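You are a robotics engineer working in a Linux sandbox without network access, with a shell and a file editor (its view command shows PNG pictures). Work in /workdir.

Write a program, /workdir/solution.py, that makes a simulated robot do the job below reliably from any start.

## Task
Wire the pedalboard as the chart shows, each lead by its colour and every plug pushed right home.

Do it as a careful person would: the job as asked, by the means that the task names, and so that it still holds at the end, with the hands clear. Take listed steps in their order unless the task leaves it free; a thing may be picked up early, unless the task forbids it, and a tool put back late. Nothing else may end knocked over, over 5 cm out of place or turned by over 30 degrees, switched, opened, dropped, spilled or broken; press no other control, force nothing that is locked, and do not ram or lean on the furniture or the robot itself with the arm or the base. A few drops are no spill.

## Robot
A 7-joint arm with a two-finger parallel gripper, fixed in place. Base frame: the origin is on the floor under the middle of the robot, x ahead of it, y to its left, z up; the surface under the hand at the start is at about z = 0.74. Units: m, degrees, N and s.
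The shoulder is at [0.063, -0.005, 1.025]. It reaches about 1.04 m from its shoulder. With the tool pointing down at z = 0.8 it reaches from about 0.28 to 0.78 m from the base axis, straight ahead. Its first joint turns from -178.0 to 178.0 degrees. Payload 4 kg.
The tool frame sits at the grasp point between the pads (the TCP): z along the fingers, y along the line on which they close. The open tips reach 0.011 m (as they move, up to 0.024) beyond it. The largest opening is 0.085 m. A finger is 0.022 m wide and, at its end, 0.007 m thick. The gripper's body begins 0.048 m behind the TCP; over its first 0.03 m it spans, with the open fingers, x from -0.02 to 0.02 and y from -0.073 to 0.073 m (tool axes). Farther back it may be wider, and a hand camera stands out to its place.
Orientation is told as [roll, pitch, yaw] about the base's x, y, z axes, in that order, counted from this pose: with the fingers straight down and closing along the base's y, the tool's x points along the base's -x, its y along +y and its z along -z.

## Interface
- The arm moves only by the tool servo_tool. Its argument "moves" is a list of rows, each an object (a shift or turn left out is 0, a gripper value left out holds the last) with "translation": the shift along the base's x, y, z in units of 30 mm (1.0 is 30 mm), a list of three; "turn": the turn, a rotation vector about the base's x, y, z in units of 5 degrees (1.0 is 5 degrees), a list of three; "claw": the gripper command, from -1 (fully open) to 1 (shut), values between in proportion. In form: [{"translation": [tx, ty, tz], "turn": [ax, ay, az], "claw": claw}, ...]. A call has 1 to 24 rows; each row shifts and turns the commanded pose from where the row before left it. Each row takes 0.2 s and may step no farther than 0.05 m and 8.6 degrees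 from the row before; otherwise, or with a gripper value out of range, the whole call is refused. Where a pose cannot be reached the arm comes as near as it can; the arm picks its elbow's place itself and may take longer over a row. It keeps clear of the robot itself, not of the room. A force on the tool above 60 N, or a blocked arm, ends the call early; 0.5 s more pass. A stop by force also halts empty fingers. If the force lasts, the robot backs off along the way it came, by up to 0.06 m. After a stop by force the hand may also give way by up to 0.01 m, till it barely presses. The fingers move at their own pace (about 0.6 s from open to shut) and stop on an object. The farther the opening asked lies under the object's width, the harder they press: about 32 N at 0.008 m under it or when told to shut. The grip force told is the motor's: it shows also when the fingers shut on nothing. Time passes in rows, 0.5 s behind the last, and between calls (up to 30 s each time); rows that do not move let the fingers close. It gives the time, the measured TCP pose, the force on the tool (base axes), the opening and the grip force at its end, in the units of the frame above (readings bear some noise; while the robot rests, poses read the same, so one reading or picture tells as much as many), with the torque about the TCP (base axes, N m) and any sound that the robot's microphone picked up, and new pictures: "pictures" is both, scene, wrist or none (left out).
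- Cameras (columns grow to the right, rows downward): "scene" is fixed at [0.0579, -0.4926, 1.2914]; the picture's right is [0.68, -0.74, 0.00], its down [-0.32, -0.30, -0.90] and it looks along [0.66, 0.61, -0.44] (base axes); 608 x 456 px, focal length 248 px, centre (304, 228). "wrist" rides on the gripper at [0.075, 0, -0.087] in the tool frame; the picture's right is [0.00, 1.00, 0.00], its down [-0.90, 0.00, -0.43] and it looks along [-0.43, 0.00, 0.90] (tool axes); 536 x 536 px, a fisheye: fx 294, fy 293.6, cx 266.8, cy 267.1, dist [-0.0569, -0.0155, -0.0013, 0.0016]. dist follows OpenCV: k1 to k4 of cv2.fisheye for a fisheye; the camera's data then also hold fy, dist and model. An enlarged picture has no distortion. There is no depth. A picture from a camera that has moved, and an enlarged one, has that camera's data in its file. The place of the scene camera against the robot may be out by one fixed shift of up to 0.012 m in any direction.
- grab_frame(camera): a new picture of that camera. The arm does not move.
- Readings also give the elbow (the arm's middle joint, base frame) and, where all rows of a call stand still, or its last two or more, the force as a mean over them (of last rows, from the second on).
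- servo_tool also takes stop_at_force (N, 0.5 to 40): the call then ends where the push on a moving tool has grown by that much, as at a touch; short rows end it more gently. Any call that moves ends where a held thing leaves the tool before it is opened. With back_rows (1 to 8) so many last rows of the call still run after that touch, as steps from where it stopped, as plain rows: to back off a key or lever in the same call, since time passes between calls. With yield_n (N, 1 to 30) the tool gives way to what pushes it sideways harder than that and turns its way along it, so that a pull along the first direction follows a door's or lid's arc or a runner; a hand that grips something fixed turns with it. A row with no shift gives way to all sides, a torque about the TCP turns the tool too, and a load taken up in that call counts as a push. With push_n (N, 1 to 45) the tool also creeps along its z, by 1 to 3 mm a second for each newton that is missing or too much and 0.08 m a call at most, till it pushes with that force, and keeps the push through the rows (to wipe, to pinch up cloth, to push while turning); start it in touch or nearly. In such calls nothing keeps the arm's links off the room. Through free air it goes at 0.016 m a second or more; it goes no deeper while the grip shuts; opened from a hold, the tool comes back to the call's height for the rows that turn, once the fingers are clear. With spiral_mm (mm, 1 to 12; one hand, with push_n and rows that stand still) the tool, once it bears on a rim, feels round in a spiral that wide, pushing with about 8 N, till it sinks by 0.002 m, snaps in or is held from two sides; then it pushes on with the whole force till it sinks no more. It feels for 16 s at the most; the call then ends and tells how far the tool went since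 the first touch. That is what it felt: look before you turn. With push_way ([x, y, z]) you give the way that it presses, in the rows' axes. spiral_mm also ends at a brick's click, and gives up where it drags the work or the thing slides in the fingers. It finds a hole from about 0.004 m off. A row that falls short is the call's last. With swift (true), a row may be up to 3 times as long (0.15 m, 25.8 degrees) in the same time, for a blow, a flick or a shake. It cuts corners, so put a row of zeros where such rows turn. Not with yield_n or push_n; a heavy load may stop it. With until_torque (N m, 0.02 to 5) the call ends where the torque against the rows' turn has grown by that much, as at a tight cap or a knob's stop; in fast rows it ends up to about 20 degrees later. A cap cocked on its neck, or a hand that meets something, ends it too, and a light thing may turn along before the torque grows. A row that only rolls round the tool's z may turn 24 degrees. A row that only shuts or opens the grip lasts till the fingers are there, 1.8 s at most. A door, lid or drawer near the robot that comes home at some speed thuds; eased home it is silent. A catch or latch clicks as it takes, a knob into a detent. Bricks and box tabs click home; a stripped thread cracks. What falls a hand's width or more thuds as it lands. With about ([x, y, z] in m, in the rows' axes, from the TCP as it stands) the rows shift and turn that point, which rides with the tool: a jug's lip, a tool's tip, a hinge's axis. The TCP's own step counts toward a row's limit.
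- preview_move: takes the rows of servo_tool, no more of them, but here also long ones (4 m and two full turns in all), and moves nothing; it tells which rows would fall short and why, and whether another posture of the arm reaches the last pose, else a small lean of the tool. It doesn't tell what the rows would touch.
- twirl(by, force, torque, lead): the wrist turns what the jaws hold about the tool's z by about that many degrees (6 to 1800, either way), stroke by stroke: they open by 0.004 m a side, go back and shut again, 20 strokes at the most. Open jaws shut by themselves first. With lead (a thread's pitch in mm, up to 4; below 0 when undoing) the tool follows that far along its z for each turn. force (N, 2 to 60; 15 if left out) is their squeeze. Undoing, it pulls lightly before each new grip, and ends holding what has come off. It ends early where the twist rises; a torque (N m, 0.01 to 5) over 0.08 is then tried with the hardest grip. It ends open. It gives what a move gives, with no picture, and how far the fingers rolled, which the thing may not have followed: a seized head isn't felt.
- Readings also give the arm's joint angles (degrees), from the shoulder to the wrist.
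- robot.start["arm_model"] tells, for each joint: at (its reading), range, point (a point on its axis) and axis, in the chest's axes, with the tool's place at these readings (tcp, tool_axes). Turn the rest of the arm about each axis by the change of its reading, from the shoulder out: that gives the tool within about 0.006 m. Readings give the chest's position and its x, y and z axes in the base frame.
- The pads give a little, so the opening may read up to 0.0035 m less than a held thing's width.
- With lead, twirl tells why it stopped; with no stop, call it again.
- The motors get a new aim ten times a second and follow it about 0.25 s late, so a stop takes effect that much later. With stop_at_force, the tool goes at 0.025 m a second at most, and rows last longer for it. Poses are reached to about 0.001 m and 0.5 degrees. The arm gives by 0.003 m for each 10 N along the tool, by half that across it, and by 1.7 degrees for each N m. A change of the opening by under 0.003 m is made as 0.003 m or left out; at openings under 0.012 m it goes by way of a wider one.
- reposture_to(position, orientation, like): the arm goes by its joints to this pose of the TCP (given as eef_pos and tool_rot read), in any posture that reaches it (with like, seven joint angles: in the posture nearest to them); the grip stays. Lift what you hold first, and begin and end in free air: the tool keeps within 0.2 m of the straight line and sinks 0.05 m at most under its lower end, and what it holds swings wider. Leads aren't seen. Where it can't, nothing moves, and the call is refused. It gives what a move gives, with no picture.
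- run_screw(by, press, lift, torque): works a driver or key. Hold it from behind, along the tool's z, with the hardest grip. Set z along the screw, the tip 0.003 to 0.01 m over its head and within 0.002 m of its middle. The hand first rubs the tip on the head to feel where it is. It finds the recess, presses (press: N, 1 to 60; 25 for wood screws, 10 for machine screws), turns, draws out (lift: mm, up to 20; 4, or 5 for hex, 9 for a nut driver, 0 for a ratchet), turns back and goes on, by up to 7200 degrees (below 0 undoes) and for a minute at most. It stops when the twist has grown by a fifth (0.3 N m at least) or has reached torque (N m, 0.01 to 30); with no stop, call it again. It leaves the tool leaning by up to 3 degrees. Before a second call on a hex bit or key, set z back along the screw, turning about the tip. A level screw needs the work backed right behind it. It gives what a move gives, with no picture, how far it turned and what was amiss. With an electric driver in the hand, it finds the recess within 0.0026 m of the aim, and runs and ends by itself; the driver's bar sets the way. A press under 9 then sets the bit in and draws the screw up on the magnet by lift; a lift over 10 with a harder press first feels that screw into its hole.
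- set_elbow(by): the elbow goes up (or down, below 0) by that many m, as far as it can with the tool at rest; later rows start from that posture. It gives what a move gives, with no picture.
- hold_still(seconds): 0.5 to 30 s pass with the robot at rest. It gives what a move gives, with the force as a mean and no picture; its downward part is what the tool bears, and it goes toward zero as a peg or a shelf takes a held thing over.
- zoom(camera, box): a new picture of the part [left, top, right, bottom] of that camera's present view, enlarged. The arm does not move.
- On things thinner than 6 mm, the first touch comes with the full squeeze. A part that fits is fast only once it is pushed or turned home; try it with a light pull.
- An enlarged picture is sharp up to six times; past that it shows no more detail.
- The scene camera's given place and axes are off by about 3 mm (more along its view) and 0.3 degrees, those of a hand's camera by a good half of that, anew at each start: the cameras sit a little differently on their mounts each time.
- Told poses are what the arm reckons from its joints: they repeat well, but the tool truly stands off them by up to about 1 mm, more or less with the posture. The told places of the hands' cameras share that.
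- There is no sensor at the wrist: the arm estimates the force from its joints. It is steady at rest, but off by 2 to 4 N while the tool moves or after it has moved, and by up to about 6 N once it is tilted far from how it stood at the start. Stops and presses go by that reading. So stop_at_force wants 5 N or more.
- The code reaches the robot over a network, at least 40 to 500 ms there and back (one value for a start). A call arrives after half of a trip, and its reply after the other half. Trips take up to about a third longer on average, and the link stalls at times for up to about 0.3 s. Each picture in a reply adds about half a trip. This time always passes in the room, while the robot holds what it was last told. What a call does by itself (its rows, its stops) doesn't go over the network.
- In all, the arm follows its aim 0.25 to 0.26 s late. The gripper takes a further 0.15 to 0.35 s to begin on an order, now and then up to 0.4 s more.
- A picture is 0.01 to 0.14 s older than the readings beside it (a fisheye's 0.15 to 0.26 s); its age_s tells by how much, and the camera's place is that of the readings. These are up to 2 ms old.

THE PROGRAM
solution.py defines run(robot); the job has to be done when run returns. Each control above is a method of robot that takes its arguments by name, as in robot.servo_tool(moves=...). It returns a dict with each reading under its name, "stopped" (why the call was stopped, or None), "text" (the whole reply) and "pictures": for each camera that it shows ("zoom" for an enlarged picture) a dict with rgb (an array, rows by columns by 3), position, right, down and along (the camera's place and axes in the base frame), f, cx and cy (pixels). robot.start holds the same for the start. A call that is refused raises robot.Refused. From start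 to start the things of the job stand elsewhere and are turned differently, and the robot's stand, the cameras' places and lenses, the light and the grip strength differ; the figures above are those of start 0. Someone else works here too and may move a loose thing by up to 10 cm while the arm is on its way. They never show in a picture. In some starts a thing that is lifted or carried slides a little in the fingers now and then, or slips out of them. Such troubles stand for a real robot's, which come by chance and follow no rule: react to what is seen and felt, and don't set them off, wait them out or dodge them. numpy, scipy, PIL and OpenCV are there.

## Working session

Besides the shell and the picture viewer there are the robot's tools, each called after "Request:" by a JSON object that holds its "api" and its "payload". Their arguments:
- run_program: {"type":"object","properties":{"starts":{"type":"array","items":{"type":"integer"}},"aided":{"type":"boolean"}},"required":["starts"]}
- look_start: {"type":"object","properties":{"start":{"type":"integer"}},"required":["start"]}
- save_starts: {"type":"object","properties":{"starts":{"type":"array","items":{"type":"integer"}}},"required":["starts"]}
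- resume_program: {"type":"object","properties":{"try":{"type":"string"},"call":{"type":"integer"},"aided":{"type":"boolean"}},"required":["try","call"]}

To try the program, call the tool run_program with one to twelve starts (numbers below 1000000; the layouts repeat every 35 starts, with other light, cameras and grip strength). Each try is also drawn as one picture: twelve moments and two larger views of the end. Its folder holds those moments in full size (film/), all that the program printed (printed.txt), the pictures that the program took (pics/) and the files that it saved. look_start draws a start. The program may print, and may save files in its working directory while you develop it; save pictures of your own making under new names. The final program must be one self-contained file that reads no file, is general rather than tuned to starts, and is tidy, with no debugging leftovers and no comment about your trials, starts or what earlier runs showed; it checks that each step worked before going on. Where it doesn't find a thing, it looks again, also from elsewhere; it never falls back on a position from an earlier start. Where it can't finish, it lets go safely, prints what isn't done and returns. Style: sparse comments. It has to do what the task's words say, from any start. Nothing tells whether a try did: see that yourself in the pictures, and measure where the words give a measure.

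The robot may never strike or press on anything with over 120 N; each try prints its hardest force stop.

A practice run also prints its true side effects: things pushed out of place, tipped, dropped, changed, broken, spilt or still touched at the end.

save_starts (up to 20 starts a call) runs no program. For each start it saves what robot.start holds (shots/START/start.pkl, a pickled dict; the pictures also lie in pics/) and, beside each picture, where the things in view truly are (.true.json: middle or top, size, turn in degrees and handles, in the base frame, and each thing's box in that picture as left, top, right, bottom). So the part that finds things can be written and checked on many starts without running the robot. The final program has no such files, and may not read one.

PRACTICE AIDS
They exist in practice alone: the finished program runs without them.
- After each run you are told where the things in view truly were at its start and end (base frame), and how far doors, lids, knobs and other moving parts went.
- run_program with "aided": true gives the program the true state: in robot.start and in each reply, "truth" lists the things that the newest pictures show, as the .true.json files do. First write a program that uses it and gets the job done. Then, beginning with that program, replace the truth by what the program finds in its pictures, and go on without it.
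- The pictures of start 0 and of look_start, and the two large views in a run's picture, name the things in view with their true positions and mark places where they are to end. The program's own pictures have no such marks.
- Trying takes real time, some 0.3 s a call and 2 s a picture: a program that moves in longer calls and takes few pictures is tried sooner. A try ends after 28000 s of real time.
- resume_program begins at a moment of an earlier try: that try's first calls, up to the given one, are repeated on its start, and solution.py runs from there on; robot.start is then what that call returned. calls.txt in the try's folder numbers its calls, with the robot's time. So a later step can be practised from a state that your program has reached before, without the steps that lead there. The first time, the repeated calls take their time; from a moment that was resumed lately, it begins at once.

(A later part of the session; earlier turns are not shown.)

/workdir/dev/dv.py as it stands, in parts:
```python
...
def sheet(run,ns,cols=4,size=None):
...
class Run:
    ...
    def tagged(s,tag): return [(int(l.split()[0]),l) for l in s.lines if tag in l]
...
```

Request:
{"api": "run_program", "payload": {"starts": [47,48,50,52,53,54,55,56,57,58]}}

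```text
start 47: the program ran to its end; ended at 1503 s after 775 calls; force stops 0; side effects: none; picture: runs/017_start47/film.png
truly, at the start (base frame, m): red patch lead middle [0.234, 0.273, 0.744]; red jack plug middle [0.275, 0.364, 0.747], turned -43.0 degrees; red jack plug middle [0.322, 0.32, 0.747], turned -43.0 degrees; blue patch lead middle [0.02, 0.471, 0.744]; blue jack plug middle [0.087, 0.564, 0.747], turned -52.0 degrees; blue jack plug middle [0.126, 0.514, 0.747], turned -52.0 degrees; yellow power lead middle [0.255, 0.378, 0.742]; yellow power plug middle [0.325, 0.469, 0.745], turned -54.0 degrees; yellow power plug middle [0.363, 0.417, 0.745], turned -54.0 degrees; green power lead middle [0.423, 0.121, 0.743]; green power plug middle [0.485, 0.196, 0.745], turned -59.0 degrees; green power plug middle [0.519, 0.141, 0.745], turned -59.0 degrees; black power lead middle [0.127, 0.495, 0.743]; black power plug middle [0.207, 0.541, 0.745], turned -80.0 degrees; black power plug middle [0.218, 0.478, 0.745], turned -80.0 degrees; pick tin middle [0.631, -0.006, 0.749], turned -45.0 degrees
truly, at the end (base frame, m): red patch lead middle [0.22, 0.515, 0.763]; red jack plug middle [0.308, 0.533, 0.777], turned -44.0 degrees; red jack plug middle [0.265, 0.576, 0.777], turned -45.0 degrees; blue patch lead middle [0.362, 0.4, 0.779]; blue jack plug middle [0.315, 0.506, 0.756], turned -56.0 degrees; blue jack plug middle [0.505, 0.336, 0.777], turned -46.0 degrees; yellow power lead middle [0.282, 0.463, 0.771]; yellow power plug middle [0.232, 0.599, 0.778], turned -44.0 degrees; yellow power plug middle [0.401, 0.43, 0.777], turned 135.0 degrees; green power lead middle [0.328, 0.401, 0.766]; green power plug middle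 [0.429, 0.401, 0.777], turned -45.0 degrees; green power plug middle [0.331, 0.5, 0.778], turned -45.0 degrees; black power lead middle [0.449, 0.286, 0.761]; black power plug middle [0.529, 0.302, 0.777], turned -45.0 degrees; black power plug middle [0.458, 0.373, 0.777], turned -46.0 degrees; wiring chart middle [0.587, 0.611, 0.873], turned -45.0 degrees
Trying again: the blue lead can't be pinched anywhere
Trying again: the blue lead can't be pinched anywhere
Trying again: the blue lead can't be pinched anywhere
Trying again: the blue lead can't be pinched anywhere
Trying again: the blue lead can't be pinched anywhere
Trying again: the blue lead can't be pinched anywhere
Trying again: the blue lead can't be pinched anywhere
Trying again: the blue lead can't be pinched anywhere
Trying again: the blue lead can't be pinched anywhere
Trying again: the blue lead can't be pinched anywhere
Trying again: the blue lead can't be pinched anywhere
Trying again: the blue lead can't be pinched anywhere
Trying again: the blue lead can't be pinched anywhere
Trying again: the blue lead can't be pinched anywhere
Trying again: the blue lead can't be pinched anywhere
Trying again: the blue lead can't be pinched anywhere
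Trying again: the blue lead can't be pinched anywhere
Trying again: the blue lead can't be pinched anywhere
Trying again: the blue lead can't be pinched anywhere
Trying again: the blue lead can't be pinched anywhere
Trying again: the blue lead can't be pinched anywhere
Trying again: the blue lead can't be pinched anywhere
Trying again: the blue lead can't be pinched anywhere
Trying again: the blue lead can't be pinched anywhere
Trying again: the blue lead can't be pinched anywhere
Trying again: the blue lead can't be pinched anywhere
Trying again: the blue lead can't be pinched anywhere
Trying again: the blue lead can't be pinched anywhere
Trying again: the blue lead can't be pinched anywhere
Not done: blue in CHORUS OUT

start 48: the program ran to its end; ended at 534 s after 205 calls; force stops 0; side effects: none; picture: runs/017_start48/film.png
truly, at the start (base frame, m): red patch lead middle [0.402, 0.228, 0.744]; red jack plug middle [0.456, 0.313, 0.747], turned -51.0 degrees; red jack plug middle [0.496, 0.263, 0.747], turned -51.0 degrees; blue patch lead middle [0.026, 0.553, 0.743]; blue jack plug middle [0.078, 0.655, 0.747], turned -43.0 degrees; blue jack plug middle [0.125, 0.611, 0.747], turned -43.0 degrees; yellow power lead middle [0.297, 0.285, 0.742]; yellow power plug middle [0.296, 0.399, 0.745], turned -16.0 degrees; yellow power plug middle [0.358, 0.382, 0.745], turned -16.0 degrees; green power lead middle [0.555, 0.122, 0.743]; green power plug middle [0.568, 0.218, 0.745], turned -27.0 degrees; green power plug middle [0.625, 0.189, 0.745], turned -27.0 degrees; black power lead middle [0.178, 0.458, 0.743]; black power plug middle [0.213, 0.545, 0.745], turned -42.0 degrees; black power plug middle [0.261, 0.502, 0.745],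 turned -42.0 degrees; boxed pickup middle [0.723, 0.086, 0.75], turned 41.0 degrees
truly, at the end (base frame, m): red patch lead middle [0.216, 0.513, 0.772]; red jack plug middle [0.307, 0.534, 0.777], turned -45.0 degrees; red jack plug middle [0.265, 0.576, 0.777], turned -45.0 degrees; blue patch lead middle [0.373, 0.344, 0.767]; blue jack plug middle [0.505, 0.336, 0.777], turned -45.0 degrees; blue jack plug middle [0.364, 0.477, 0.777], turned -44.0 degrees; yellow power lead middle [0.253, 0.454, 0.765]; yellow power plug middle [0.232, 0.599, 0.777], turned -43.0 degrees; yellow power plug middle [0.401, 0.43, 0.777], turned -47.0 degrees; green power lead middle [0.328, 0.402, 0.764]; green power plug middle [0.429, 0.401, 0.777], turned -46.0 degrees; green power plug middle [0.331, 0.5, 0.778], turned -45.0 degrees; black power lead middle [0.45, 0.283, 0.762]; black power plug middle [0.529, 0.302, 0.777], turned -45.0 degrees; black power plug middle [0.458, 0.373, 0.777], turned -44.0 degrees; wiring chart middle [0.499, 0.681, 0.873], turned -43.0 degrees
All ten plugs are home.

start 50: the program ran to its end; ended at 502 s after 186 calls; force stops 0; side effects: none; picture: runs/017_start50/film.png
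truly, at the start (base frame, m): red patch lead middle [0.369, -0.147, 0.744]; red jack plug middle [0.454, -0.094, 0.747], turned -77.0 degrees; red jack plug middle [0.468, -0.157, 0.747], turned -77.0 degrees; blue patch lead middle [0.335, 0.264, 0.743]; blue jack plug middle [0.437, 0.317, 0.747], turned -79.0 degrees; blue jack plug middle [0.449, 0.254, 0.747], turned -79.0 degrees; yellow power lead middle [0.35, 0.024, 0.742]; yellow power plug middle [0.464, 0.014, 0.745], turned -111.0 degrees; yellow power plug middle [0.442, -0.045, 0.745], turned -111.0 degrees; green power lead middle [0.399, -0.35, 0.743]; green power plug middle [0.459, -0.274, 0.745], turned -57.0 degrees; green power plug middle [0.494, -0.328, 0.745], turned -57.0 degrees; black power lead middle [0.413, 0.095, 0.743]; black power plug middle [0.504, 0.116, 0.745], turned -97.0 degrees; black power plug middle [0.496, 0.053, 0.745], turned -97.0 degrees; wiring chart middle [0.787, 0.029, 0.873], turned -93.0 degrees
truly, at the end (base frame, m): red patch lead middle [0.472, 0.164, 0.763]; red jack plug middle [0.545, 0.11, 0.777], turned -91.0 degrees; red jack plug middle [0.545, 0.17, 0.777], turned -90.0 degrees; blue patch lead middle [0.457, -0.07, 0.767]; blue jack plug middle [0.545, -0.17, 0.777], turned -90.0 degrees; blue jack plug middle [0.545, 0.03, 0.777], turned -90.0 degrees; yellow power lead middle [0.448, 0.091, 0.759]; yellow power plug middle [0.537, 0.21, 0.777], turned -89.0 degrees; yellow power plug middle [0.537, -0.03, 0.778], turned -91.0 degrees; green power lead middle [0.468, 0.001, 0.763]; green power plug middle [0.538, -0.07, 0.777], turned -90.0 degrees; green power plug middle [0.537, 0.07, 0.778], turned -90.0 degrees; black power lead middle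 [0.466, -0.164, 0.762]; black power plug middle [0.537, -0.21, 0.778], turned -90.0 degrees; black power plug middle [0.537, -0.11, 0.777], turned -90.0 degrees; wiring chart middle [0.787, 0.029, 0.873], turned -93.0 degrees
All ten plugs are home.

start 52: the program ran to its end; ended at 506 s after 180 calls; force stops 0; side effects: none; picture: runs/017_start52/film.png
truly, at the start (base frame, m): red patch lead middle [0.376, -0.101, 0.744]; red jack plug middle [0.448, -0.031, 0.747], turned -64.0 degrees; red jack plug middle [0.475, -0.088, 0.747], turned -64.0 degrees; blue patch lead middle [0.387, 0.455, 0.743]; blue jack plug middle [0.502, 0.465, 0.747], turned -102.0 degrees; blue jack plug middle [0.489, 0.402, 0.747], turned -102.0 degrees; yellow power lead middle [0.386, 0.047, 0.742]; yellow power plug middle [0.494, 0.085, 0.745], turned -87.0 degrees; yellow power plug middle [0.498, 0.021, 0.745], turned -87.0 degrees; green power lead middle [0.398, -0.239, 0.743]; green power plug middle [0.487, -0.2, 0.745], turned -85.0 degrees; green power plug middle [0.493, -0.263, 0.745], turned -85.0 degrees; black power lead middle [0.402, 0.22, 0.743]; black power plug middle [0.463, 0.29, 0.745], turned -61.0 degrees; black power plug middle [0.494, 0.234, 0.745], turned -61.0 degrees
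truly, at the end (base frame, m): red patch lead middle [0.47, 0.261, 0.761]; red jack plug middle [0.545, 0.21, 0.777], turned -91.0 degrees; red jack plug middle [0.545, 0.27, 0.777], turned -89.0 degrees; blue patch lead middle [0.456, 0.03, 0.767]; blue jack plug middle [0.545, -0.07, 0.777], turned -90.0 degrees; blue jack plug middle [0.545, 0.13, 0.777], turned -89.0 degrees; yellow power lead middle [0.448, 0.19, 0.759]; yellow power plug middle [0.538, 0.31, 0.777], turned -90.0 degrees; yellow power plug middle [0.537, 0.07, 0.778], turned -91.0 degrees; green power lead middle [0.468, 0.102, 0.763]; green power plug middle [0.538, 0.03, 0.777], turned -90.0 degrees; green power plug middle [0.538, 0.17, 0.778], turned -90.0 degrees; black power lead middle [0.468, -0.068, 0.762]; black power plug middle [0.538, -0.11, 0.778], turned -90.0 degrees; black power plug middle [0.538, -0.01, 0.777], turned -90.0 degrees; wiring chart middle [0.774, 0.13, 0.873], turned -91.0 degrees
All ten plugs are home.

start 53: the program ran to its end; ended at 504 s after 182 calls; force stops 0; side effects: none; picture: runs/017_start53/film.png
truly, at the start (base frame, m): red patch lead middle [0.405, 0.296, 0.744]; red jack plug middle [0.399, 0.396, 0.747], turned -15.0 degrees; red jack plug middle [0.46, 0.379, 0.747], turned -15.0 degrees; blue patch lead middle [0.039, 0.667, 0.743]; blue jack plug middle [0.125, 0.743, 0.747], turned -65.0 degrees; blue jack plug middle [0.152, 0.685, 0.747], turned -65.0 degrees; yellow power lead middle [0.257, 0.391, 0.742]; yellow power plug middle [0.272, 0.504, 0.745], turned -24.0 degrees; yellow power plug middle [0.33, 0.479, 0.745], turned -24.0 degrees; green power lead middle [0.45, 0.21, 0.743]; green power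 plug middle [0.527, 0.269, 0.745], turned -71.0 degrees; green power plug middle [0.548, 0.209, 0.745], turned -71.0 degrees; black power lead middle [0.21, 0.521, 0.743]; black power plug middle [0.2, 0.613, 0.745], turned -14.0 degrees; black power plug middle [0.263, 0.598, 0.745], turned -14.0 degrees
truly, at the end (base frame, m): red patch lead middle [0.217, 0.588, 0.763]; red jack plug middle [0.307, 0.605, 0.777], turned -46.0 degrees; red jack plug middle [0.265, 0.647, 0.777], turned -45.0 degrees; blue patch lead middle [0.372, 0.415, 0.767]; blue jack plug middle [0.506, 0.407, 0.777], turned -45.0 degrees; blue jack plug middle [0.364, 0.548, 0.777], turned -44.0 degrees; yellow power lead middle [0.253, 0.522, 0.759]; yellow power plug middle [0.232, 0.67, 0.777], turned -45.0 degrees; yellow power plug middle [0.401, 0.5, 0.777], turned -45.0 degrees; green power lead middle [0.329, 0.473, 0.764]; green power plug middle [0.43, 0.472, 0.777], turned -45.0 degrees; green power plug middle [0.331, 0.571, 0.778], turned -45.0 degrees; black power lead middle [0.446, 0.358, 0.761]; black power plug middle [0.528, 0.374, 0.777], turned -49.0 degrees; black power plug middle [0.458, 0.444, 0.777], turned -45.0 degrees; wiring chart middle [0.608, 0.646, 0.873], turned -44.0 degrees
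All ten plugs are home.

start 54: the program ran to its end; ended at 1519 s after 784 calls; force stops 0; side effects: none; picture: runs/017_start54/film.png
truly, at the start (base frame, m): red patch lead middle [0.256, 0.276, 0.744]; red jack plug middle [0.26, 0.377, 0.747], turned -21.0 degrees; red jack plug middle [0.32, 0.353, 0.747], turned -21.0 degrees; blue patch lead middle [-0.005, 0.644, 0.743]; blue jack plug middle [0.016, 0.757, 0.747], turned -27.0 degrees; blue jack plug middle [0.073, 0.728, 0.747], turned -27.0 degrees; yellow power lead middle [0.14, 0.456, 0.743]; yellow power plug middle [0.221, 0.536, 0.745], turned -61.0 degrees; yellow power plug middle [0.253, 0.481, 0.745], turned -62.0 degrees; green power lead middle [0.379, 0.197, 0.743]; green power plug middle [0.418, 0.286, 0.745], turned -42.0 degrees; green power plug middle [0.465, 0.243, 0.745], turned -42.0 degrees; black power lead middle [0.107, 0.407, 0.743]; black power plug middle [0.118, 0.499, 0.746], turned -27.0 degrees; black power plug middle [0.175, 0.471, 0.746], turned -28.0 degrees; pick tin middle [0.56, 0.065, 0.749], turned -45.0 degrees
truly, at the end (base frame, m): red patch lead middle [0.148, 0.589, 0.762]; red jack plug middle [0.237, 0.605, 0.777], turned -46.0 degrees; red jack plug middle [0.195, 0.647, 0.777], turned -44.0 degrees; blue patch lead middle [0.201, 0.465, 0.757]; blue jack plug middle [0.195, 0.58, 0.747], turned -16.0 degrees; blue jack plug middle [0.294, 0.548, 0.777], turned -45.0 degrees; yellow power lead middle [0.184, 0.52, 0.759]; yellow power plug middle [0.161, 0.67, 0.777], turned -44.0 degrees; yellow power plug middle [0.33, 0.501, 0.776], turned 134.0 degrees; green power lead middle [0.254, 0.473, 0.764]; green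 power plug middle [0.359, 0.472, 0.777], turned -46.0 degrees; green power plug middle [0.26, 0.571, 0.777], turned -44.0 degrees; black power lead middle [0.365, 0.374, 0.765]; black power plug middle [0.458, 0.373, 0.777], turned -46.0 degrees; black power plug middle [0.387, 0.444, 0.777], turned -45.0 degrees; wiring chart middle [0.434, 0.731, 0.873], turned -45.0 degrees
Not done: blue in DELAY IN

start 55: the program ran to its end; ended at 496 s after 190 calls; force stops 0; side effects: none; picture: runs/017_start55/film.png
truly, at the start (base frame, m): red patch lead middle [0.349, -0.087, 0.744]; red jack plug middle [0.448, -0.068, 0.747], turned -98.0 degrees; red jack plug middle [0.439, -0.131, 0.747], turned -98.0 degrees; blue patch lead middle [0.35, 0.294, 0.743]; blue jack plug middle [0.455, 0.341, 0.747], turned -82.0 degrees; blue jack plug middle [0.464, 0.278, 0.747], turned -82.0 degrees; yellow power lead middle [0.371, 0.003, 0.742]; yellow power plug middle [0.472, 0.057, 0.745], turned -78.0 degrees; yellow power plug middle [0.485, -0.005, 0.745], turned -78.0 degrees; green power lead middle [0.37, -0.203, 0.743]; green power plug middle [0.465, -0.226, 0.745], turned -123.0 degrees; green power plug middle [0.43, -0.28, 0.745], turned -123.0 degrees; black power lead middle [0.352, 0.172, 0.743]; black power plug middle [0.438, 0.207, 0.745], turned -88.0 degrees; black power plug middle [0.44, 0.143, 0.745], turned -88.0 degrees; wiring chart middle [0.782, -0.031, 0.873], turned -92.0 degrees
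truly, at the end (base frame, m): red patch lead middle [0.468, 0.211, 0.765]; red jack plug middle [0.545, 0.161, 0.777], turned -91.0 degrees; red jack plug middle [0.545, 0.22, 0.777], turned -90.0 degrees; blue patch lead middle [0.457, -0.02, 0.767]; blue jack plug middle [0.545, -0.12, 0.777], turned -90.0 degrees; blue jack plug middle [0.545, 0.08, 0.777], turned -89.0 degrees; yellow power lead middle [0.448, 0.141, 0.76]; yellow power plug middle [0.537, 0.26, 0.777], turned -89.0 degrees; yellow power plug middle [0.538, 0.02, 0.777], turned -90.0 degrees; green power lead middle [0.467, 0.052, 0.764]; green power plug middle [0.538, -0.02, 0.777], turned -90.0 degrees; green power plug middle [0.537, 0.12, 0.778], turned -90.0 degrees; black power lead middle [0.468, -0.117, 0.762]; black power plug middle [0.538, -0.16, 0.778], turned -90.0 degrees; black power plug middle [0.537, -0.06, 0.777], turned -90.0 degrees; wiring chart middle [0.782, -0.031, 0.873], turned -92.0 degrees
All ten plugs are home.

start 56: the program ran to its end; ended at 552 s after 187 calls; force stops 0; side effects: none; picture: runs/017_start56/film.png
truly, at the start (base frame, m): red patch lead middle [0.308, 0.234, 0.744]; red jack plug middle [0.337, 0.33, 0.747], turned -35.0 degrees; red jack plug middle [0.389, 0.293, 0.747], turned -35.0 degrees; blue patch lead middle [0.03, 0.439, 0.743]; blue jack plug middle [0.033, 0.554, 0.747], turned -18.0 degrees; blue jack plug middle [0.094, 0.535, 0.747], turned -18.0 degrees; yellow power lead middle [0.226, 0.359, 0.742]; yellow power plug middle [0.259, 0.469, 0.745], turned -33.0 degrees; yellow power plug middle [0.313, 0.434, 0.745], turned -33.0 degrees; green power lead middle [0.399, 0.154, 0.743];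 green power plug middle [0.432, 0.246, 0.745], turned -38.0 degrees; green power plug middle [0.482, 0.207, 0.745], turned -38.0 degrees; black power lead middle [0.123, 0.451, 0.743]; black power plug middle [0.171, 0.531, 0.745], turned -51.0 degrees; black power plug middle [0.211, 0.482, 0.745], turned -51.0 degrees; wiring chart middle [0.536, 0.647, 0.873], turned -48.0 degrees
truly, at the end (base frame, m): red patch lead middle [0.183, 0.55, 0.763]; red jack plug middle [0.272, 0.569, 0.777], turned -45.0 degrees; red jack plug middle [0.23, 0.612, 0.777], turned -45.0 degrees; blue patch lead middle [0.337, 0.379, 0.767]; blue jack plug middle [0.47, 0.371, 0.777], turned -45.0 degrees; blue jack plug middle [0.329, 0.512, 0.777], turned -45.0 degrees; yellow power lead middle [0.217, 0.487, 0.759]; yellow power plug middle [0.196, 0.635, 0.777], turned -45.0 degrees; yellow power plug middle [0.366, 0.465, 0.777], turned -45.0 degrees; green power lead middle [0.294, 0.438, 0.763]; green power plug middle [0.394, 0.437, 0.777], turned -45.0 degrees; green power plug middle [0.295, 0.536, 0.778], turned -45.0 degrees; black power lead middle [0.414, 0.319, 0.761]; black power plug middle [0.493, 0.338, 0.777], turned -45.0 degrees; black power plug middle [0.423, 0.408, 0.777], turned -44.0 degrees; wiring chart middle [0.536, 0.647, 0.873], turned -48.0 degrees
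All ten plugs are home.

start 57: the program ran to its end; ended at 467 s after 192 calls; force stops 0; side effects: none; picture: runs/017_start57/film.png
truly, at the start (base frame, m): red patch lead middle [0.293, 0.332, 0.744]; red jack plug middle [0.326, 0.427, 0.747], turned -38.0 degrees; red jack plug middle [0.376, 0.387, 0.747], turned -38.0 degrees; blue patch lead middle [0.044, 0.553, 0.743]; blue jack plug middle [0.028, 0.666, 0.747], turned -8.0 degrees; blue jack plug middle [0.092, 0.658, 0.747], turned -9.0 degrees; yellow power lead middle [0.145, 0.425, 0.742]; yellow power plug middle [0.212, 0.519, 0.745], turned -52.0 degrees; yellow power plug middle [0.252, 0.468, 0.745], turned -52.0 degrees; green power lead middle [0.387, 0.262, 0.743]; green power plug middle [0.434, 0.347, 0.745], turned -47.0 degrees; green power plug middle [0.477, 0.3, 0.745], turned -47.0 degrees; black power lead middle [0.112, 0.499, 0.743]; black power plug middle [0.14, 0.587, 0.745], turned -37.0 degrees; black power plug middle [0.191, 0.549, 0.745], turned -37.0 degrees; pick tin middle [0.56, 0.065, 0.749], turned -45.0 degrees
truly, at the end (base frame, m): red patch lead middle [0.147, 0.585, 0.763]; red jack plug middle [0.237, 0.605, 0.777], turned -46.0 degrees; red jack plug middle [0.194, 0.647, 0.777], turned -45.0 degrees; blue patch lead middle [0.302, 0.415, 0.767]; blue jack plug middle [0.435, 0.407, 0.777], turned -45.0 degrees; blue jack plug middle [0.294, 0.548, 0.777], turned -45.0 degrees; yellow power lead middle [0.182, 0.522, 0.759]; yellow power plug middle [0.161, 0.67, 0.778], turned -45.0 degrees; yellow power plug middle [0.33, 0.5, 0.778], turned -46.0 degrees; green power lead middle [0.259, 0.473, 0.763]; green power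 plug middle [0.359, 0.472, 0.777], turned -45.0 degrees; green power plug middle [0.26, 0.571, 0.777], turned -45.0 degrees; black power lead middle [0.381, 0.354, 0.761]; black power plug middle [0.458, 0.373, 0.777], turned -45.0 degrees; black power plug middle [0.387, 0.444, 0.777], turned -45.0 degrees; wiring chart middle [0.476, 0.712, 0.873], turned -44.0 degrees
All ten plugs are home.

start 58: the program ran to its end; ended at 507 s after 190 calls; force stops 0; side effects: none; picture: runs/017_start58/film.png
truly, at the start (base frame, m): red patch lead middle [0.254, 0.292, 0.744]; red jack plug middle [0.299, 0.382, 0.747], turned -45.0 degrees; red jack plug middle [0.344, 0.336, 0.747], turned -45.0 degrees; blue patch lead middle [-0.07, 0.639, 0.743]; blue jack plug middle [0.014, 0.717, 0.747], turned -64.0 degrees; blue jack plug middle [0.043, 0.66, 0.747], turned -64.0 degrees; yellow power lead middle [0.169, 0.408, 0.742]; yellow power plug middle [0.246, 0.493, 0.745], turned -58.0 degrees; yellow power plug middle [0.28, 0.439, 0.745], turned -58.0 degrees; green power lead middle [0.328, 0.194, 0.743]; green power plug middle [0.389, 0.27, 0.745], turned -58.0 degrees; green power plug middle [0.423, 0.216, 0.745], turned -58.0 degrees; black power lead middle [0.047, 0.554, 0.743]; black power plug middle [0.11, 0.621, 0.745], turned -63.0 degrees; black power plug middle [0.139, 0.564, 0.745], turned -63.0 degrees; wiring chart middle [0.482, 0.696, 0.873], turned -44.0 degrees
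truly, at the end (base frame, m): red patch lead middle [0.146, 0.582, 0.776]; red jack plug middle [0.237, 0.604, 0.777], turned -45.0 degrees; red jack plug middle [0.194, 0.647, 0.777], turned -45.0 degrees; blue patch lead middle [0.302, 0.415, 0.768]; blue jack plug middle [0.435, 0.407, 0.777], turned -45.0 degrees; blue jack plug middle [0.294, 0.548, 0.777], turned -45.0 degrees; yellow power lead middle [0.181, 0.522, 0.766]; yellow power plug middle [0.161, 0.67, 0.777], turned -45.0 degrees; yellow power plug middle [0.33, 0.5, 0.777], turned -46.0 degrees; green power lead middle [0.258, 0.473, 0.764]; green power plug middle [0.359, 0.472, 0.777], turned -45.0 degrees; green power plug middle [0.26, 0.571, 0.777], turned -45.0 degrees; black power lead middle [0.38, 0.353, 0.762]; black power plug middle [0.458, 0.373, 0.778], turned -44.0 degrees; black power plug middle [0.387, 0.444, 0.777], turned -45.0 degrees; wiring chart middle [0.482, 0.696, 0.873], turned -44.0 degrees
All ten plugs are home.
```

```bash
cd /workdir/dev; python3 lg.py 017_start47 | head -40; echo; python3 lg.py 017_start54 | head -50; python3 t_read.py 017
```

```text
== 017_start47
 43  127.4 STEP red CHORUS IN
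 45 129.9 hover red [-158.9 12.1 745.5] yaw 1.6 pitch -0.0 score 1.00 98
156  460.0 STEP blue CHORUS OUT
158 466.9 hover blue [-20.4 82.2 747. ] yaw -50.2 pitch -0.0 score 0.47 126
161 474.4 hover blue [-25.3 92. 747. ] yaw -51.1 pitch -0.0 score 0.64 190
164 477.8 SETBACK the blue lead can't be pinched anywhere
176  497.8 STEP blue CHORUS OUT
178 503.2 hover blue [-20. 86.2 747. ] yaw -48.2 pitch -0.0 score 0.44 261
178 503.2 cover 5.38
181 507.0 SETBACK the blue lead can't be pinched anywhere
195  529.6 STEP blue CHORUS OUT
197 534.5 hover blue [-20.3 86.1 747. ] yaw -48.8 pitch -0.0 score 0.44 258
197 534.5 cover 2.94
200 538.4 SETBACK the blue lead can't be pinched anywhere
214  561.3 STEP blue CHORUS OUT
216 565.9 hover blue [-20.3 86.3 747. ] yaw -48.8 pitch -0.0 score 0.50 251
219 569.7 SETBACK the blue lead can't be pinched anywhere
233  591.4 STEP blue CHORUS OUT
235 595.9 hover blue [-20.2 86.1 747. ] yaw -48.8 pitch 0.0 score 0.44 257
235 595.9 cover 3.78
238 599.7 SETBACK the blue lead can't be pinched anywhere
252  621.7 STEP blue CHORUS OUT
254 627.0 hover blue [-20.3 86.5 747. ] yaw -48.9 pitch -0.0 score 0.44 259
254 627.0 cover 3.46
257 630.9 SETBACK the blue lead can't be pinched anywhere
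271  653.0 STEP blue CHORUS OUT
273 659.6 hover blue [-21.5 84.2 747. ] yaw -49.5 pitch 0.0 score 0.44 124
276 667.9 hover blue [-22.5 88.4 747. ] yaw -50.5 pitch 0.0 score 0.44 199
279 671.3 SETBACK the blue lead can't be pinched anywhere
291  690.2 STEP blue CHORUS OUT
293 694.8 hover blue [-22. 87.6 747. ] yaw -49.7 pitch 0.0 score 0.42 243
296 698.7 SETBACK the blue lead can't be pinched anywhere
310  721.9 STEP blue CHORUS OUT
312 726.4 hover blue [-20. 86.4 747. ] yaw -44.2 pitch 0.0 score 0.25 261
312 726.4 cover 6.45
315 730.2 SETBACK the blue lead can't be pinched anywhere
329 748.8 seat CHORUS OUT None None
349  774.8 STEP blue CHORUS OUT
351 780.1 hover blue [-20.2 86.2 747. ] yaw -48.5 pitch -0.0 score 0.44 256

== 017_start54
 29   68.0 STEP black DELAY 12V
 37 103.7 in hand black [ -51. -210.9 777.8] yaw 0.3 pitch -5.7 score 0.71
 45  116.7 STEP red CHORUS IN
 47 119.0 cover 6.26
 50 121.2 TOW red 21 [-192.68 -86.33 765.5 ] 18.23 [11]
 53 128.0 pinched 6.0
 53 128.0 place [-235.14 -51.58 765.5 ] 18.23
102  273.1 STEP yellow POWER 18V
104 276.6 hover yellow [ -65.2 -117.8 745.5] yaw -46.1 pitch -0.0 score 0.81 118
104 276.6 cover 5.49
107 279.2 TOW yellow 21 [-102.21 -70.91 765.5 ] -58.15 []
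110 286.9 pinched 1.5
110 286.9 place [-102.32 108.72 765.5 ] -78.15
173  473.8 STEP blue DELAY IN
175 477.0 hover blue [-127.2 188.1 746.9] yaw 62.6 pitch 0.0 score 0.69 139
178 480.0 TOW blue 21 [-144.04 157.41 765.5 ] 56.59 []
181 486.9 pinched 6.0
181 486.9 place [-129.71 77.94 765.5 ] 36.59
188  504.0 STEP blue DELAY IN
190 506.7 hover blue [-81.5 130.1 747. ] yaw 36.7 pitch 0.0 score 0.78 63
190 506.7 cover 6.38
193 509.0 TOW blue 22 [-113.19 107.52 765.5 ] 36.71 [7]
196 515.5 pinched 3.6
196 515.5 place [-122.87 55.49 765.5 ] 36.71
207  536.2 STEP blue DELAY IN
209 538.6 hover blue [-56.3 128. 747. ] yaw 26.8 pitch 0.0 score 0.69 138
209 538.6 cover 5.53
212 540.5 TOW blue 21 [-87.86 112.92 765.5 ] 23.85 [14]
215 547.4 pinched 6.5
215 547.4 place [-133.84 55.04 765.5 ] 23.85
222  564.9 STEP blue DELAY IN
224 567.4 hover blue [-81.1 131.3 747. ] yaw 39.8 pitch 0.0 score 0.81 68
224 567.4 cover 6.4
227 569.9 TOW blue 22 [-111.56 106.98 765.5 ] 39.84 [7]
230 576.4 pinched 3.6
230 576.4 place [-121.48 53.73 765.5 ] 39.84
247  607.4 STEP blue DELAY IN
249 611.5 hover blue [-63.2 126.7 746.9] yaw 31.0 pitch 0.0 score 0.69 150
249 611.5 cover 5.19
252 613.7 TOW blue 21 [-93.21 108.67 765.5 ] 31.02 [12]
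255 621.2 pinched 6.0
255 621.2 place [-121.71 50.93 765.5 ] 31.02
266  642.5 STEP blue DELAY IN
268 644.7 hover blue [-52. 122.6 747. ] yaw 25.9 pitch 0.0 score 0.67 146
268 644.7 cover 4.03
271 646.6 TOW blue 22 [-87.38 106.37 765.5 ] 25.85 [14]
274 653.8 pinched 3.6
274 653.8 place [-126.9 52.12 765.5 ] 25.85
285  675.2 STEP blue DELAY IN
('017_start47', 12) [0.9  0.74 0.88] True [0.99 0.63 0.12 0.23]
('017_start47', 13) [0.9  0.87 0.87] True [0.98 0.32 0.09 0.42]
('017_start48', 12) [0.94 0.82 0.89] True [0.98 0.53 0.03 0.3 ]
('017_start48', 13) [0.93 0.91 0.89] True [0.99 0.28 0.06 0.49]
('017_start50', 12) [0.9  0.77 0.89] True [0.98 0.59 0.07 0.22]
('017_start50', 13) [0.89 0.88 0.91] True [0.98 0.32 0.09 0.41]
('017_start52', 12) [0.94 0.73 0.92] None [0.99 0.6  0.05 0.19]
('017_start52', 13) [0.93 0.91 0.92] True [0.99 0.32 0.07 0.41]
('017_start53', 12) [0.93 0.79 0.88] True [0.97 0.52 0.07 0.28]
('017_start53', 13) [0.92 0.9  0.89] True [0.98 0.3  0.07 0.45]
('017_start54', 12) [0.94 0.74 0.91] True [0.98 0.62 0.13 0.22]
('017_start54', 13) [0.94 0.91 0.92] True [0.97 0.3  0.08 0.44]
('017_start55', 12) [0.92 0.78 0.92] True [0.98 0.59 0.02 0.22]
('017_start55', 13) [0.91 0.9  0.92] True [0.97 0.3  0.06 0.44]
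('017_start56', 12) [0.89 0.76 0.91] None [0.99 0.6  0.04 0.19]
('017_start56', 13) [0.89 0.88 0.92] True [0.99 0.34 0.08 0.41]
('017_start57', 12) [0.92 0.79 0.87] True [0.98 0.54 0.17 0.25]
('017_start57', 13) [0.92 0.89 0.89] True [0.99 0.32 0.14 0.41]
('017_start58', 12) [0.94 0.78 0.87] True [0.99 0.57 0.06 0.24]
('017_start58', 13) [0.93 0.91 0.9 ] True [0.99 0.31 0.07 0.43]
```

```bash
cd /workdir/dev; awk '$1>=138 && $1<=164' ../runs/017_start47/log.txt | grep -v "      \." | cut -c1-200; python3 -c "
from dv import *
sheet('017_start47',[140,142,152,156,161,163,164,('017_start54',173)],4,420)
"; cp ../pics/a.png ../pics/b.png;  python3 -c "
from dv import *
sheet('017_start54',[159,173,177,178,188,192,193,207,211,212,222,227],4,400)
"
```

```text
140  427.7 expect blue [ -80.5 -168.7  777.2] yaw 0.0 pitch -0.0 score 0.00 
140  427.7 in hand blue [ -81.  -168.8  777.5] yaw -0.2 pitch 0.8 score 1.00 
140  427.7 hole [array([ 0.2 , -0.29,  0.  ])]
140  427.7 room 8.57 5.9
142  436.0 pressed [ 1.85 -0.37 -6.52] heard: snap
146  441.6   survey blue [-17.4  87.4 747. ] yaw -55.0 pitch 0.0 score 0.59 
148  444.1   survey blue [-23.3 100.7 747. ] yaw 115.0 pitch 0.0 score 0.60 
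150  447.1   survey blue [-23.2  93.1 747. ] yaw -65.0 pitch 0.0 score 0.45 
152  450.4   survey blue [-24.2 112.  747. ] yaw 100.0 pitch 0.0 score 0.52 
156  460.0 STEP blue CHORUS OUT
158  466.9 hover blue [-20.4  82.2 747. ] yaw -50.2 pitch -0.0 score 0.47 126 
161  474.4 hover blue [-25.3  92.  747. ] yaw -51.1 pitch -0.0 score 0.64 190 
161  474.4 cover 0.0
164  477.8 pinch costs 21 [802 754 716 702 674 634 581 517 436 346 262 230 249 329 389 433 442 473 504 589]
164  477.8 SETBACK the blue lead can't be pinched anywhere
```

View /workdir/pics/b.png

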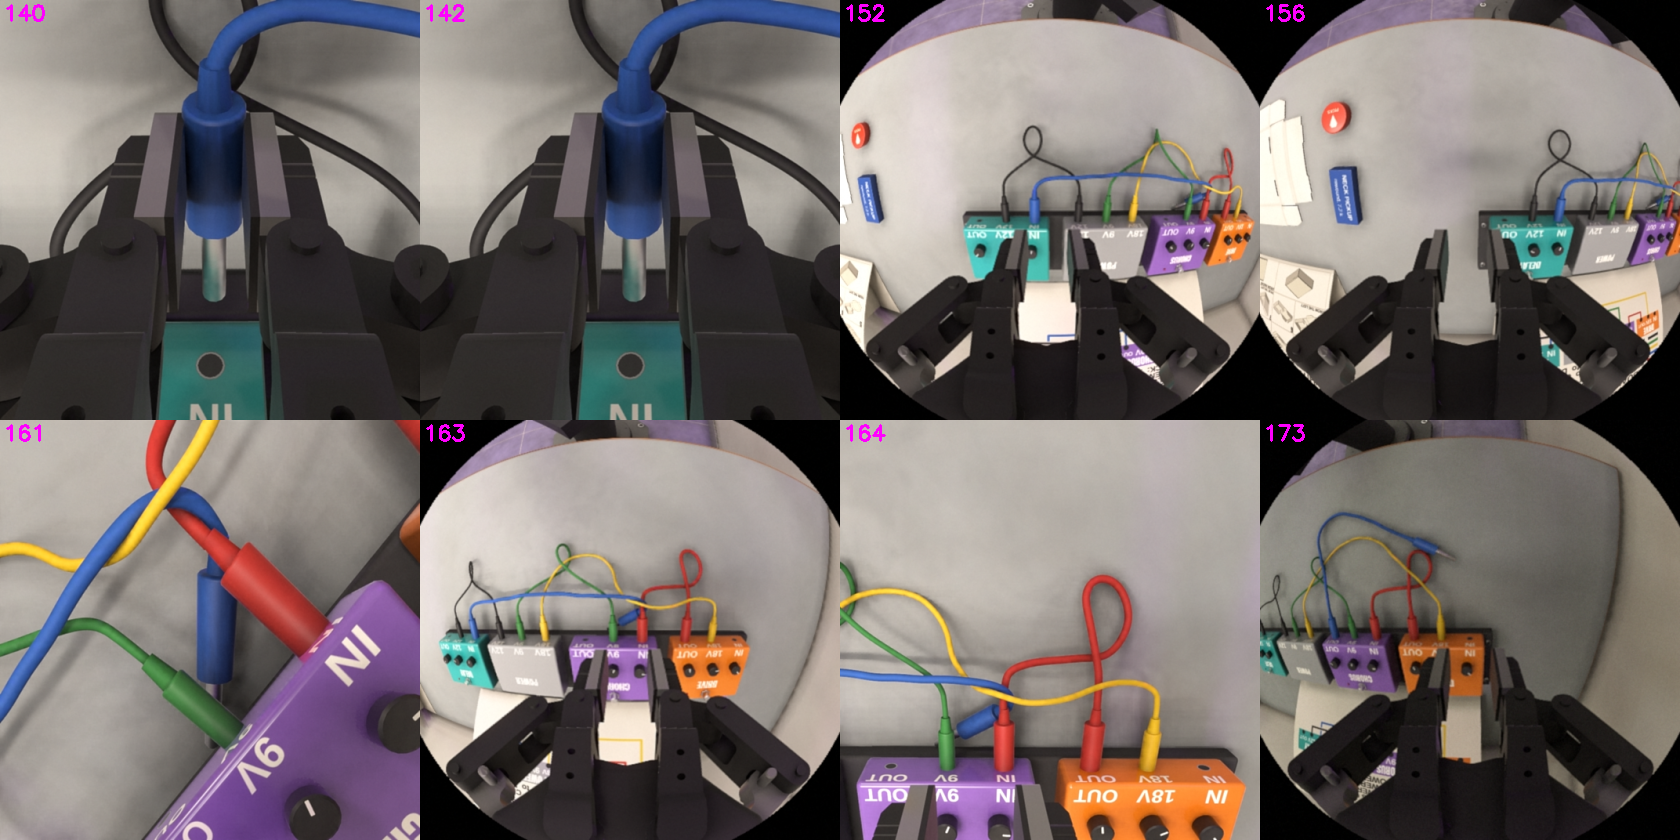

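View /workdir/pics/a.png

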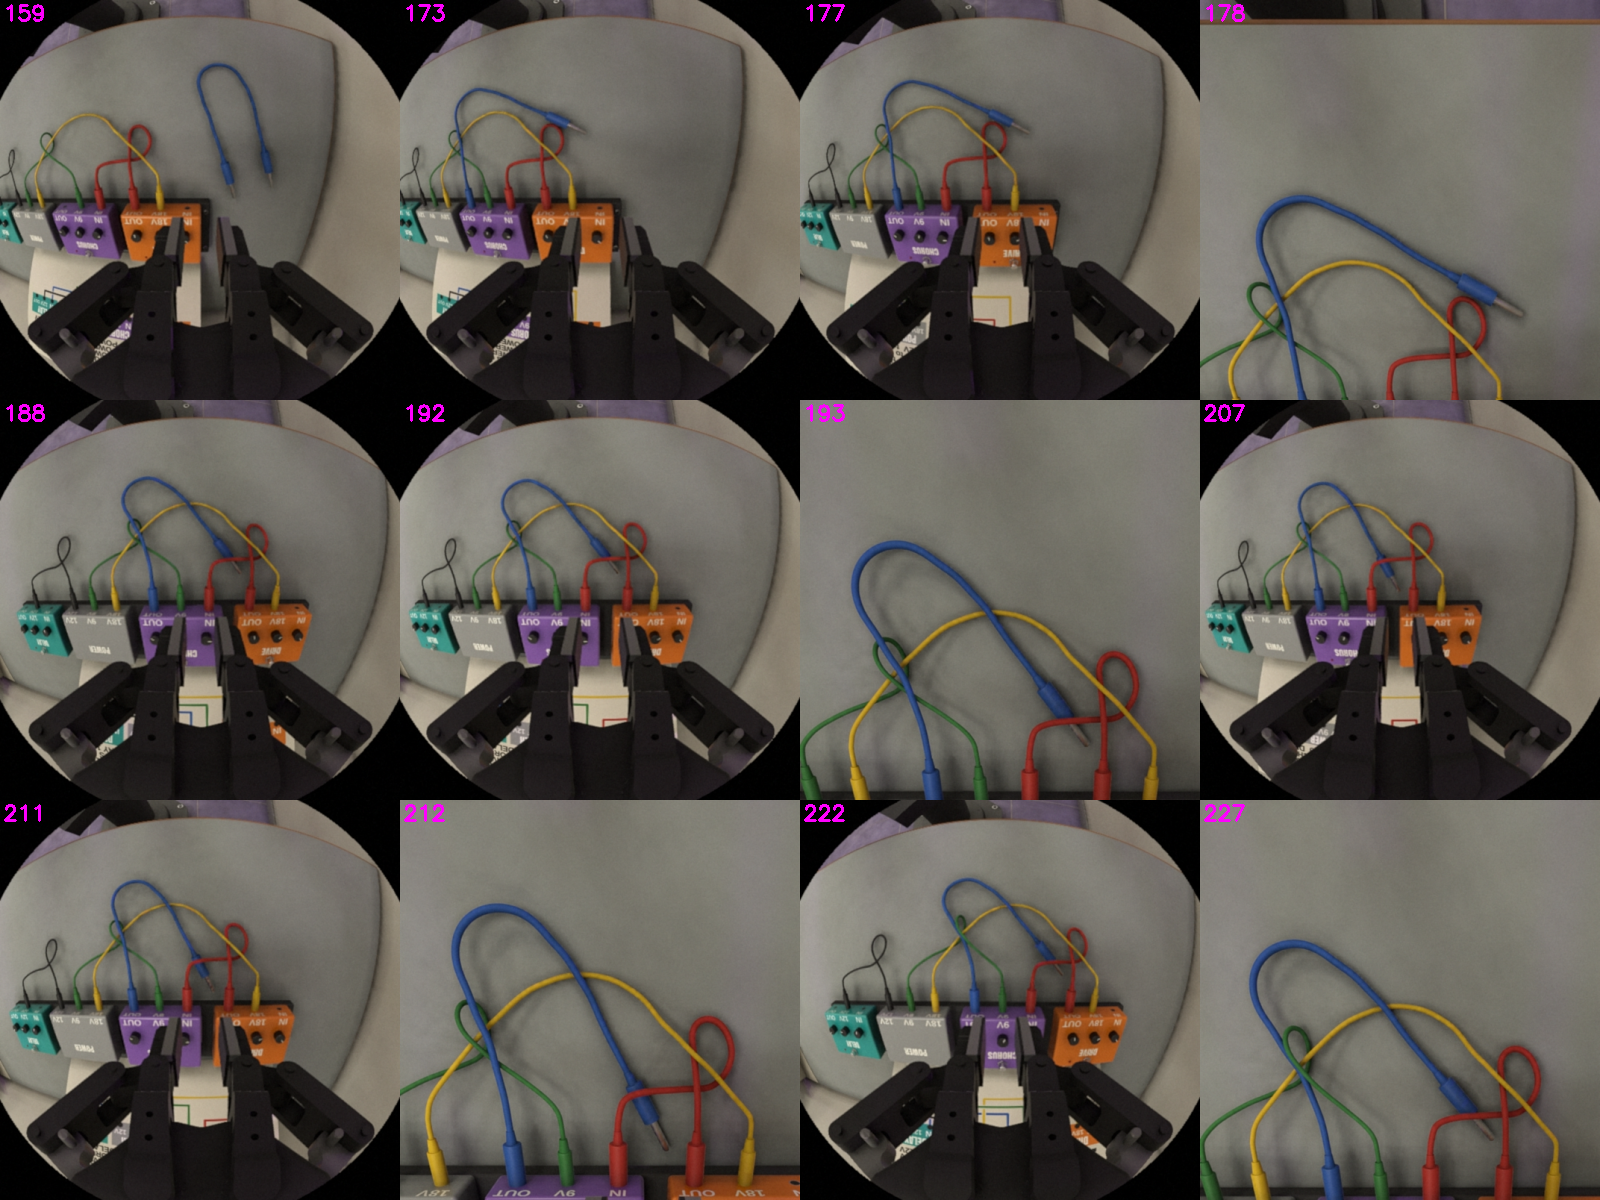

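```bash
cd /workdir/dev; awk '$1>=126 && $1<=140' ../runs/017_start47/log.txt | cut -c1-180; grep -h "survey blue\|STEP blue" ../runs/01[47]_start*/log.txt | awk '{print $3,$4,$5,$6,$7,$8,$9,$10}' | head -0; python3 -c "
from dv import *
R=Run('017_start47')
ns=[n for n,l in R.tagged('STEP')][:9]
print(R.tagged('STEP')[:9])
sheet('017_start47',ns[1:],4,420)
"
```

```text
126  386.1   survey blue [-123.2   42.   747. ] yaw -95.0 pitch 0.0 score 0.78 
127  388.6       . servo 3  [-74.9 299.9 969.8] [0.0, -0.2, 45.0] F [ 0.6 -0.3 -0.5] w 0.0195 j [-48, -142, -89, -56] e 1.28 
128  388.6   survey blue [-123.   42.  747.] yaw -95.0 pitch 0.0 score 0.75 
129  391.6       . servo 5  [-75.2 149.5 970.4] [0.1, -0.3, 45.0] F [-1.8  0.2  0.4] w 0.0195 j [-52, -145, -79, -51] e 1.33 
130  391.6   survey blue [-123.1   43.   747. ] yaw -95.0 pitch 0.0 score 0.83 
131  394.4       . servo 5  [-74.9  -0.3 970.9] [0.1, 0.0, 45.1] F [-0.  -0.7 -0.8] w 0.0195 j [-55, -147, -75, -37] e 1.35 
132  394.4   survey blue [-123.3   44.   747. ] yaw -95.0 pitch 0.0 score 0.86 
132  394.4   survey blue [-22.5  52.9 747. ] yaw -75.0 pitch 0.0 score 0.73 
132  394.4 STEP blue DELAY IN
133  399.0       . servo 15  [-128.8  -30.6  873.7] [0.0, 0.0, -50.2] F [-0.9  0.9 -0.1] w 0.0235 j [-28, -160, -50, -121] e 1.38 
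134  399.0 hover blue [-120.8   43.3  745.4] yaw -94.7 pitch -0.0 score 1.00 55 
134  399.0 cover 0.0
134  399.0 grasp 0 6
135  402.6       . servo 10  [-119.8   50.6  784.6] [0.1, -5.9, -50.0] F [0.2 0.2 0.4] w 0.0235 j [-21, -151, -45, -140] e 1.33 
136  404.5       . servo 5 8 [-119.6   48.6  768.1] [0.2, -5.9, -50.0] F [ 0.4 -0.9  3. ] w 0.0235 j [-20, -150, -42, -141] e 1.32 
136  404.5 down [0.79 0.21 1.79]
137  406.0       . servo 1  [-119.1   48.6  768.3] [0.4, -5.8, -50.0] F [ 0.8 -1.2  3.9] w 0.0135 j [-20, -150, -42, -141] e 1.32 
138  422.6       . servo 24 15 [ -93.1 -126.4  833.1] [0.2, -5.9, 26.1] F [1.  2.1 0.6] w 0.014 j [-42, -137, -44, -52] e 1.35 
139  427.7       . servo 9 15 [ -86.  -168.9  799.9] [0.4, -5.9, 45.0] F [0.  2.4 0.4] w 0.014 j [-45, -131, -43, -31] e 1.31 
140  427.7 expect blue [ -80.5 -168.7  777.2] yaw 0.0 pitch -0.0 score 0.00 
140  427.7 in hand blue [ -81.  -168.8  777.5] yaw -0.2 pitch 0.8 score 1.00 
140  427.7 hole [array([ 0.2 , -0.29,  0.  ])]
140  427.7 room 8.57 5.9
[(15, ' 15   29.6 STEP black POWER 12V'), (29, ' 29   77.0 STEP black DELAY 12V'), (43, ' 43  127.4 STEP red CHORUS IN'), (57, ' 57  169.7 STEP red DRIVE OUT'), (71, ' 71  215.6 STEP yellow DRIVE 18V'), (85, ' 85  259.9 STEP yellow POWER 18V'), (98, ' 98  292.0 STEP green POWER 9V'), (112, '112  336.9 STEP green CHORUS 9V'), (132, '132  394.4 STEP blue DELAY IN')]
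```

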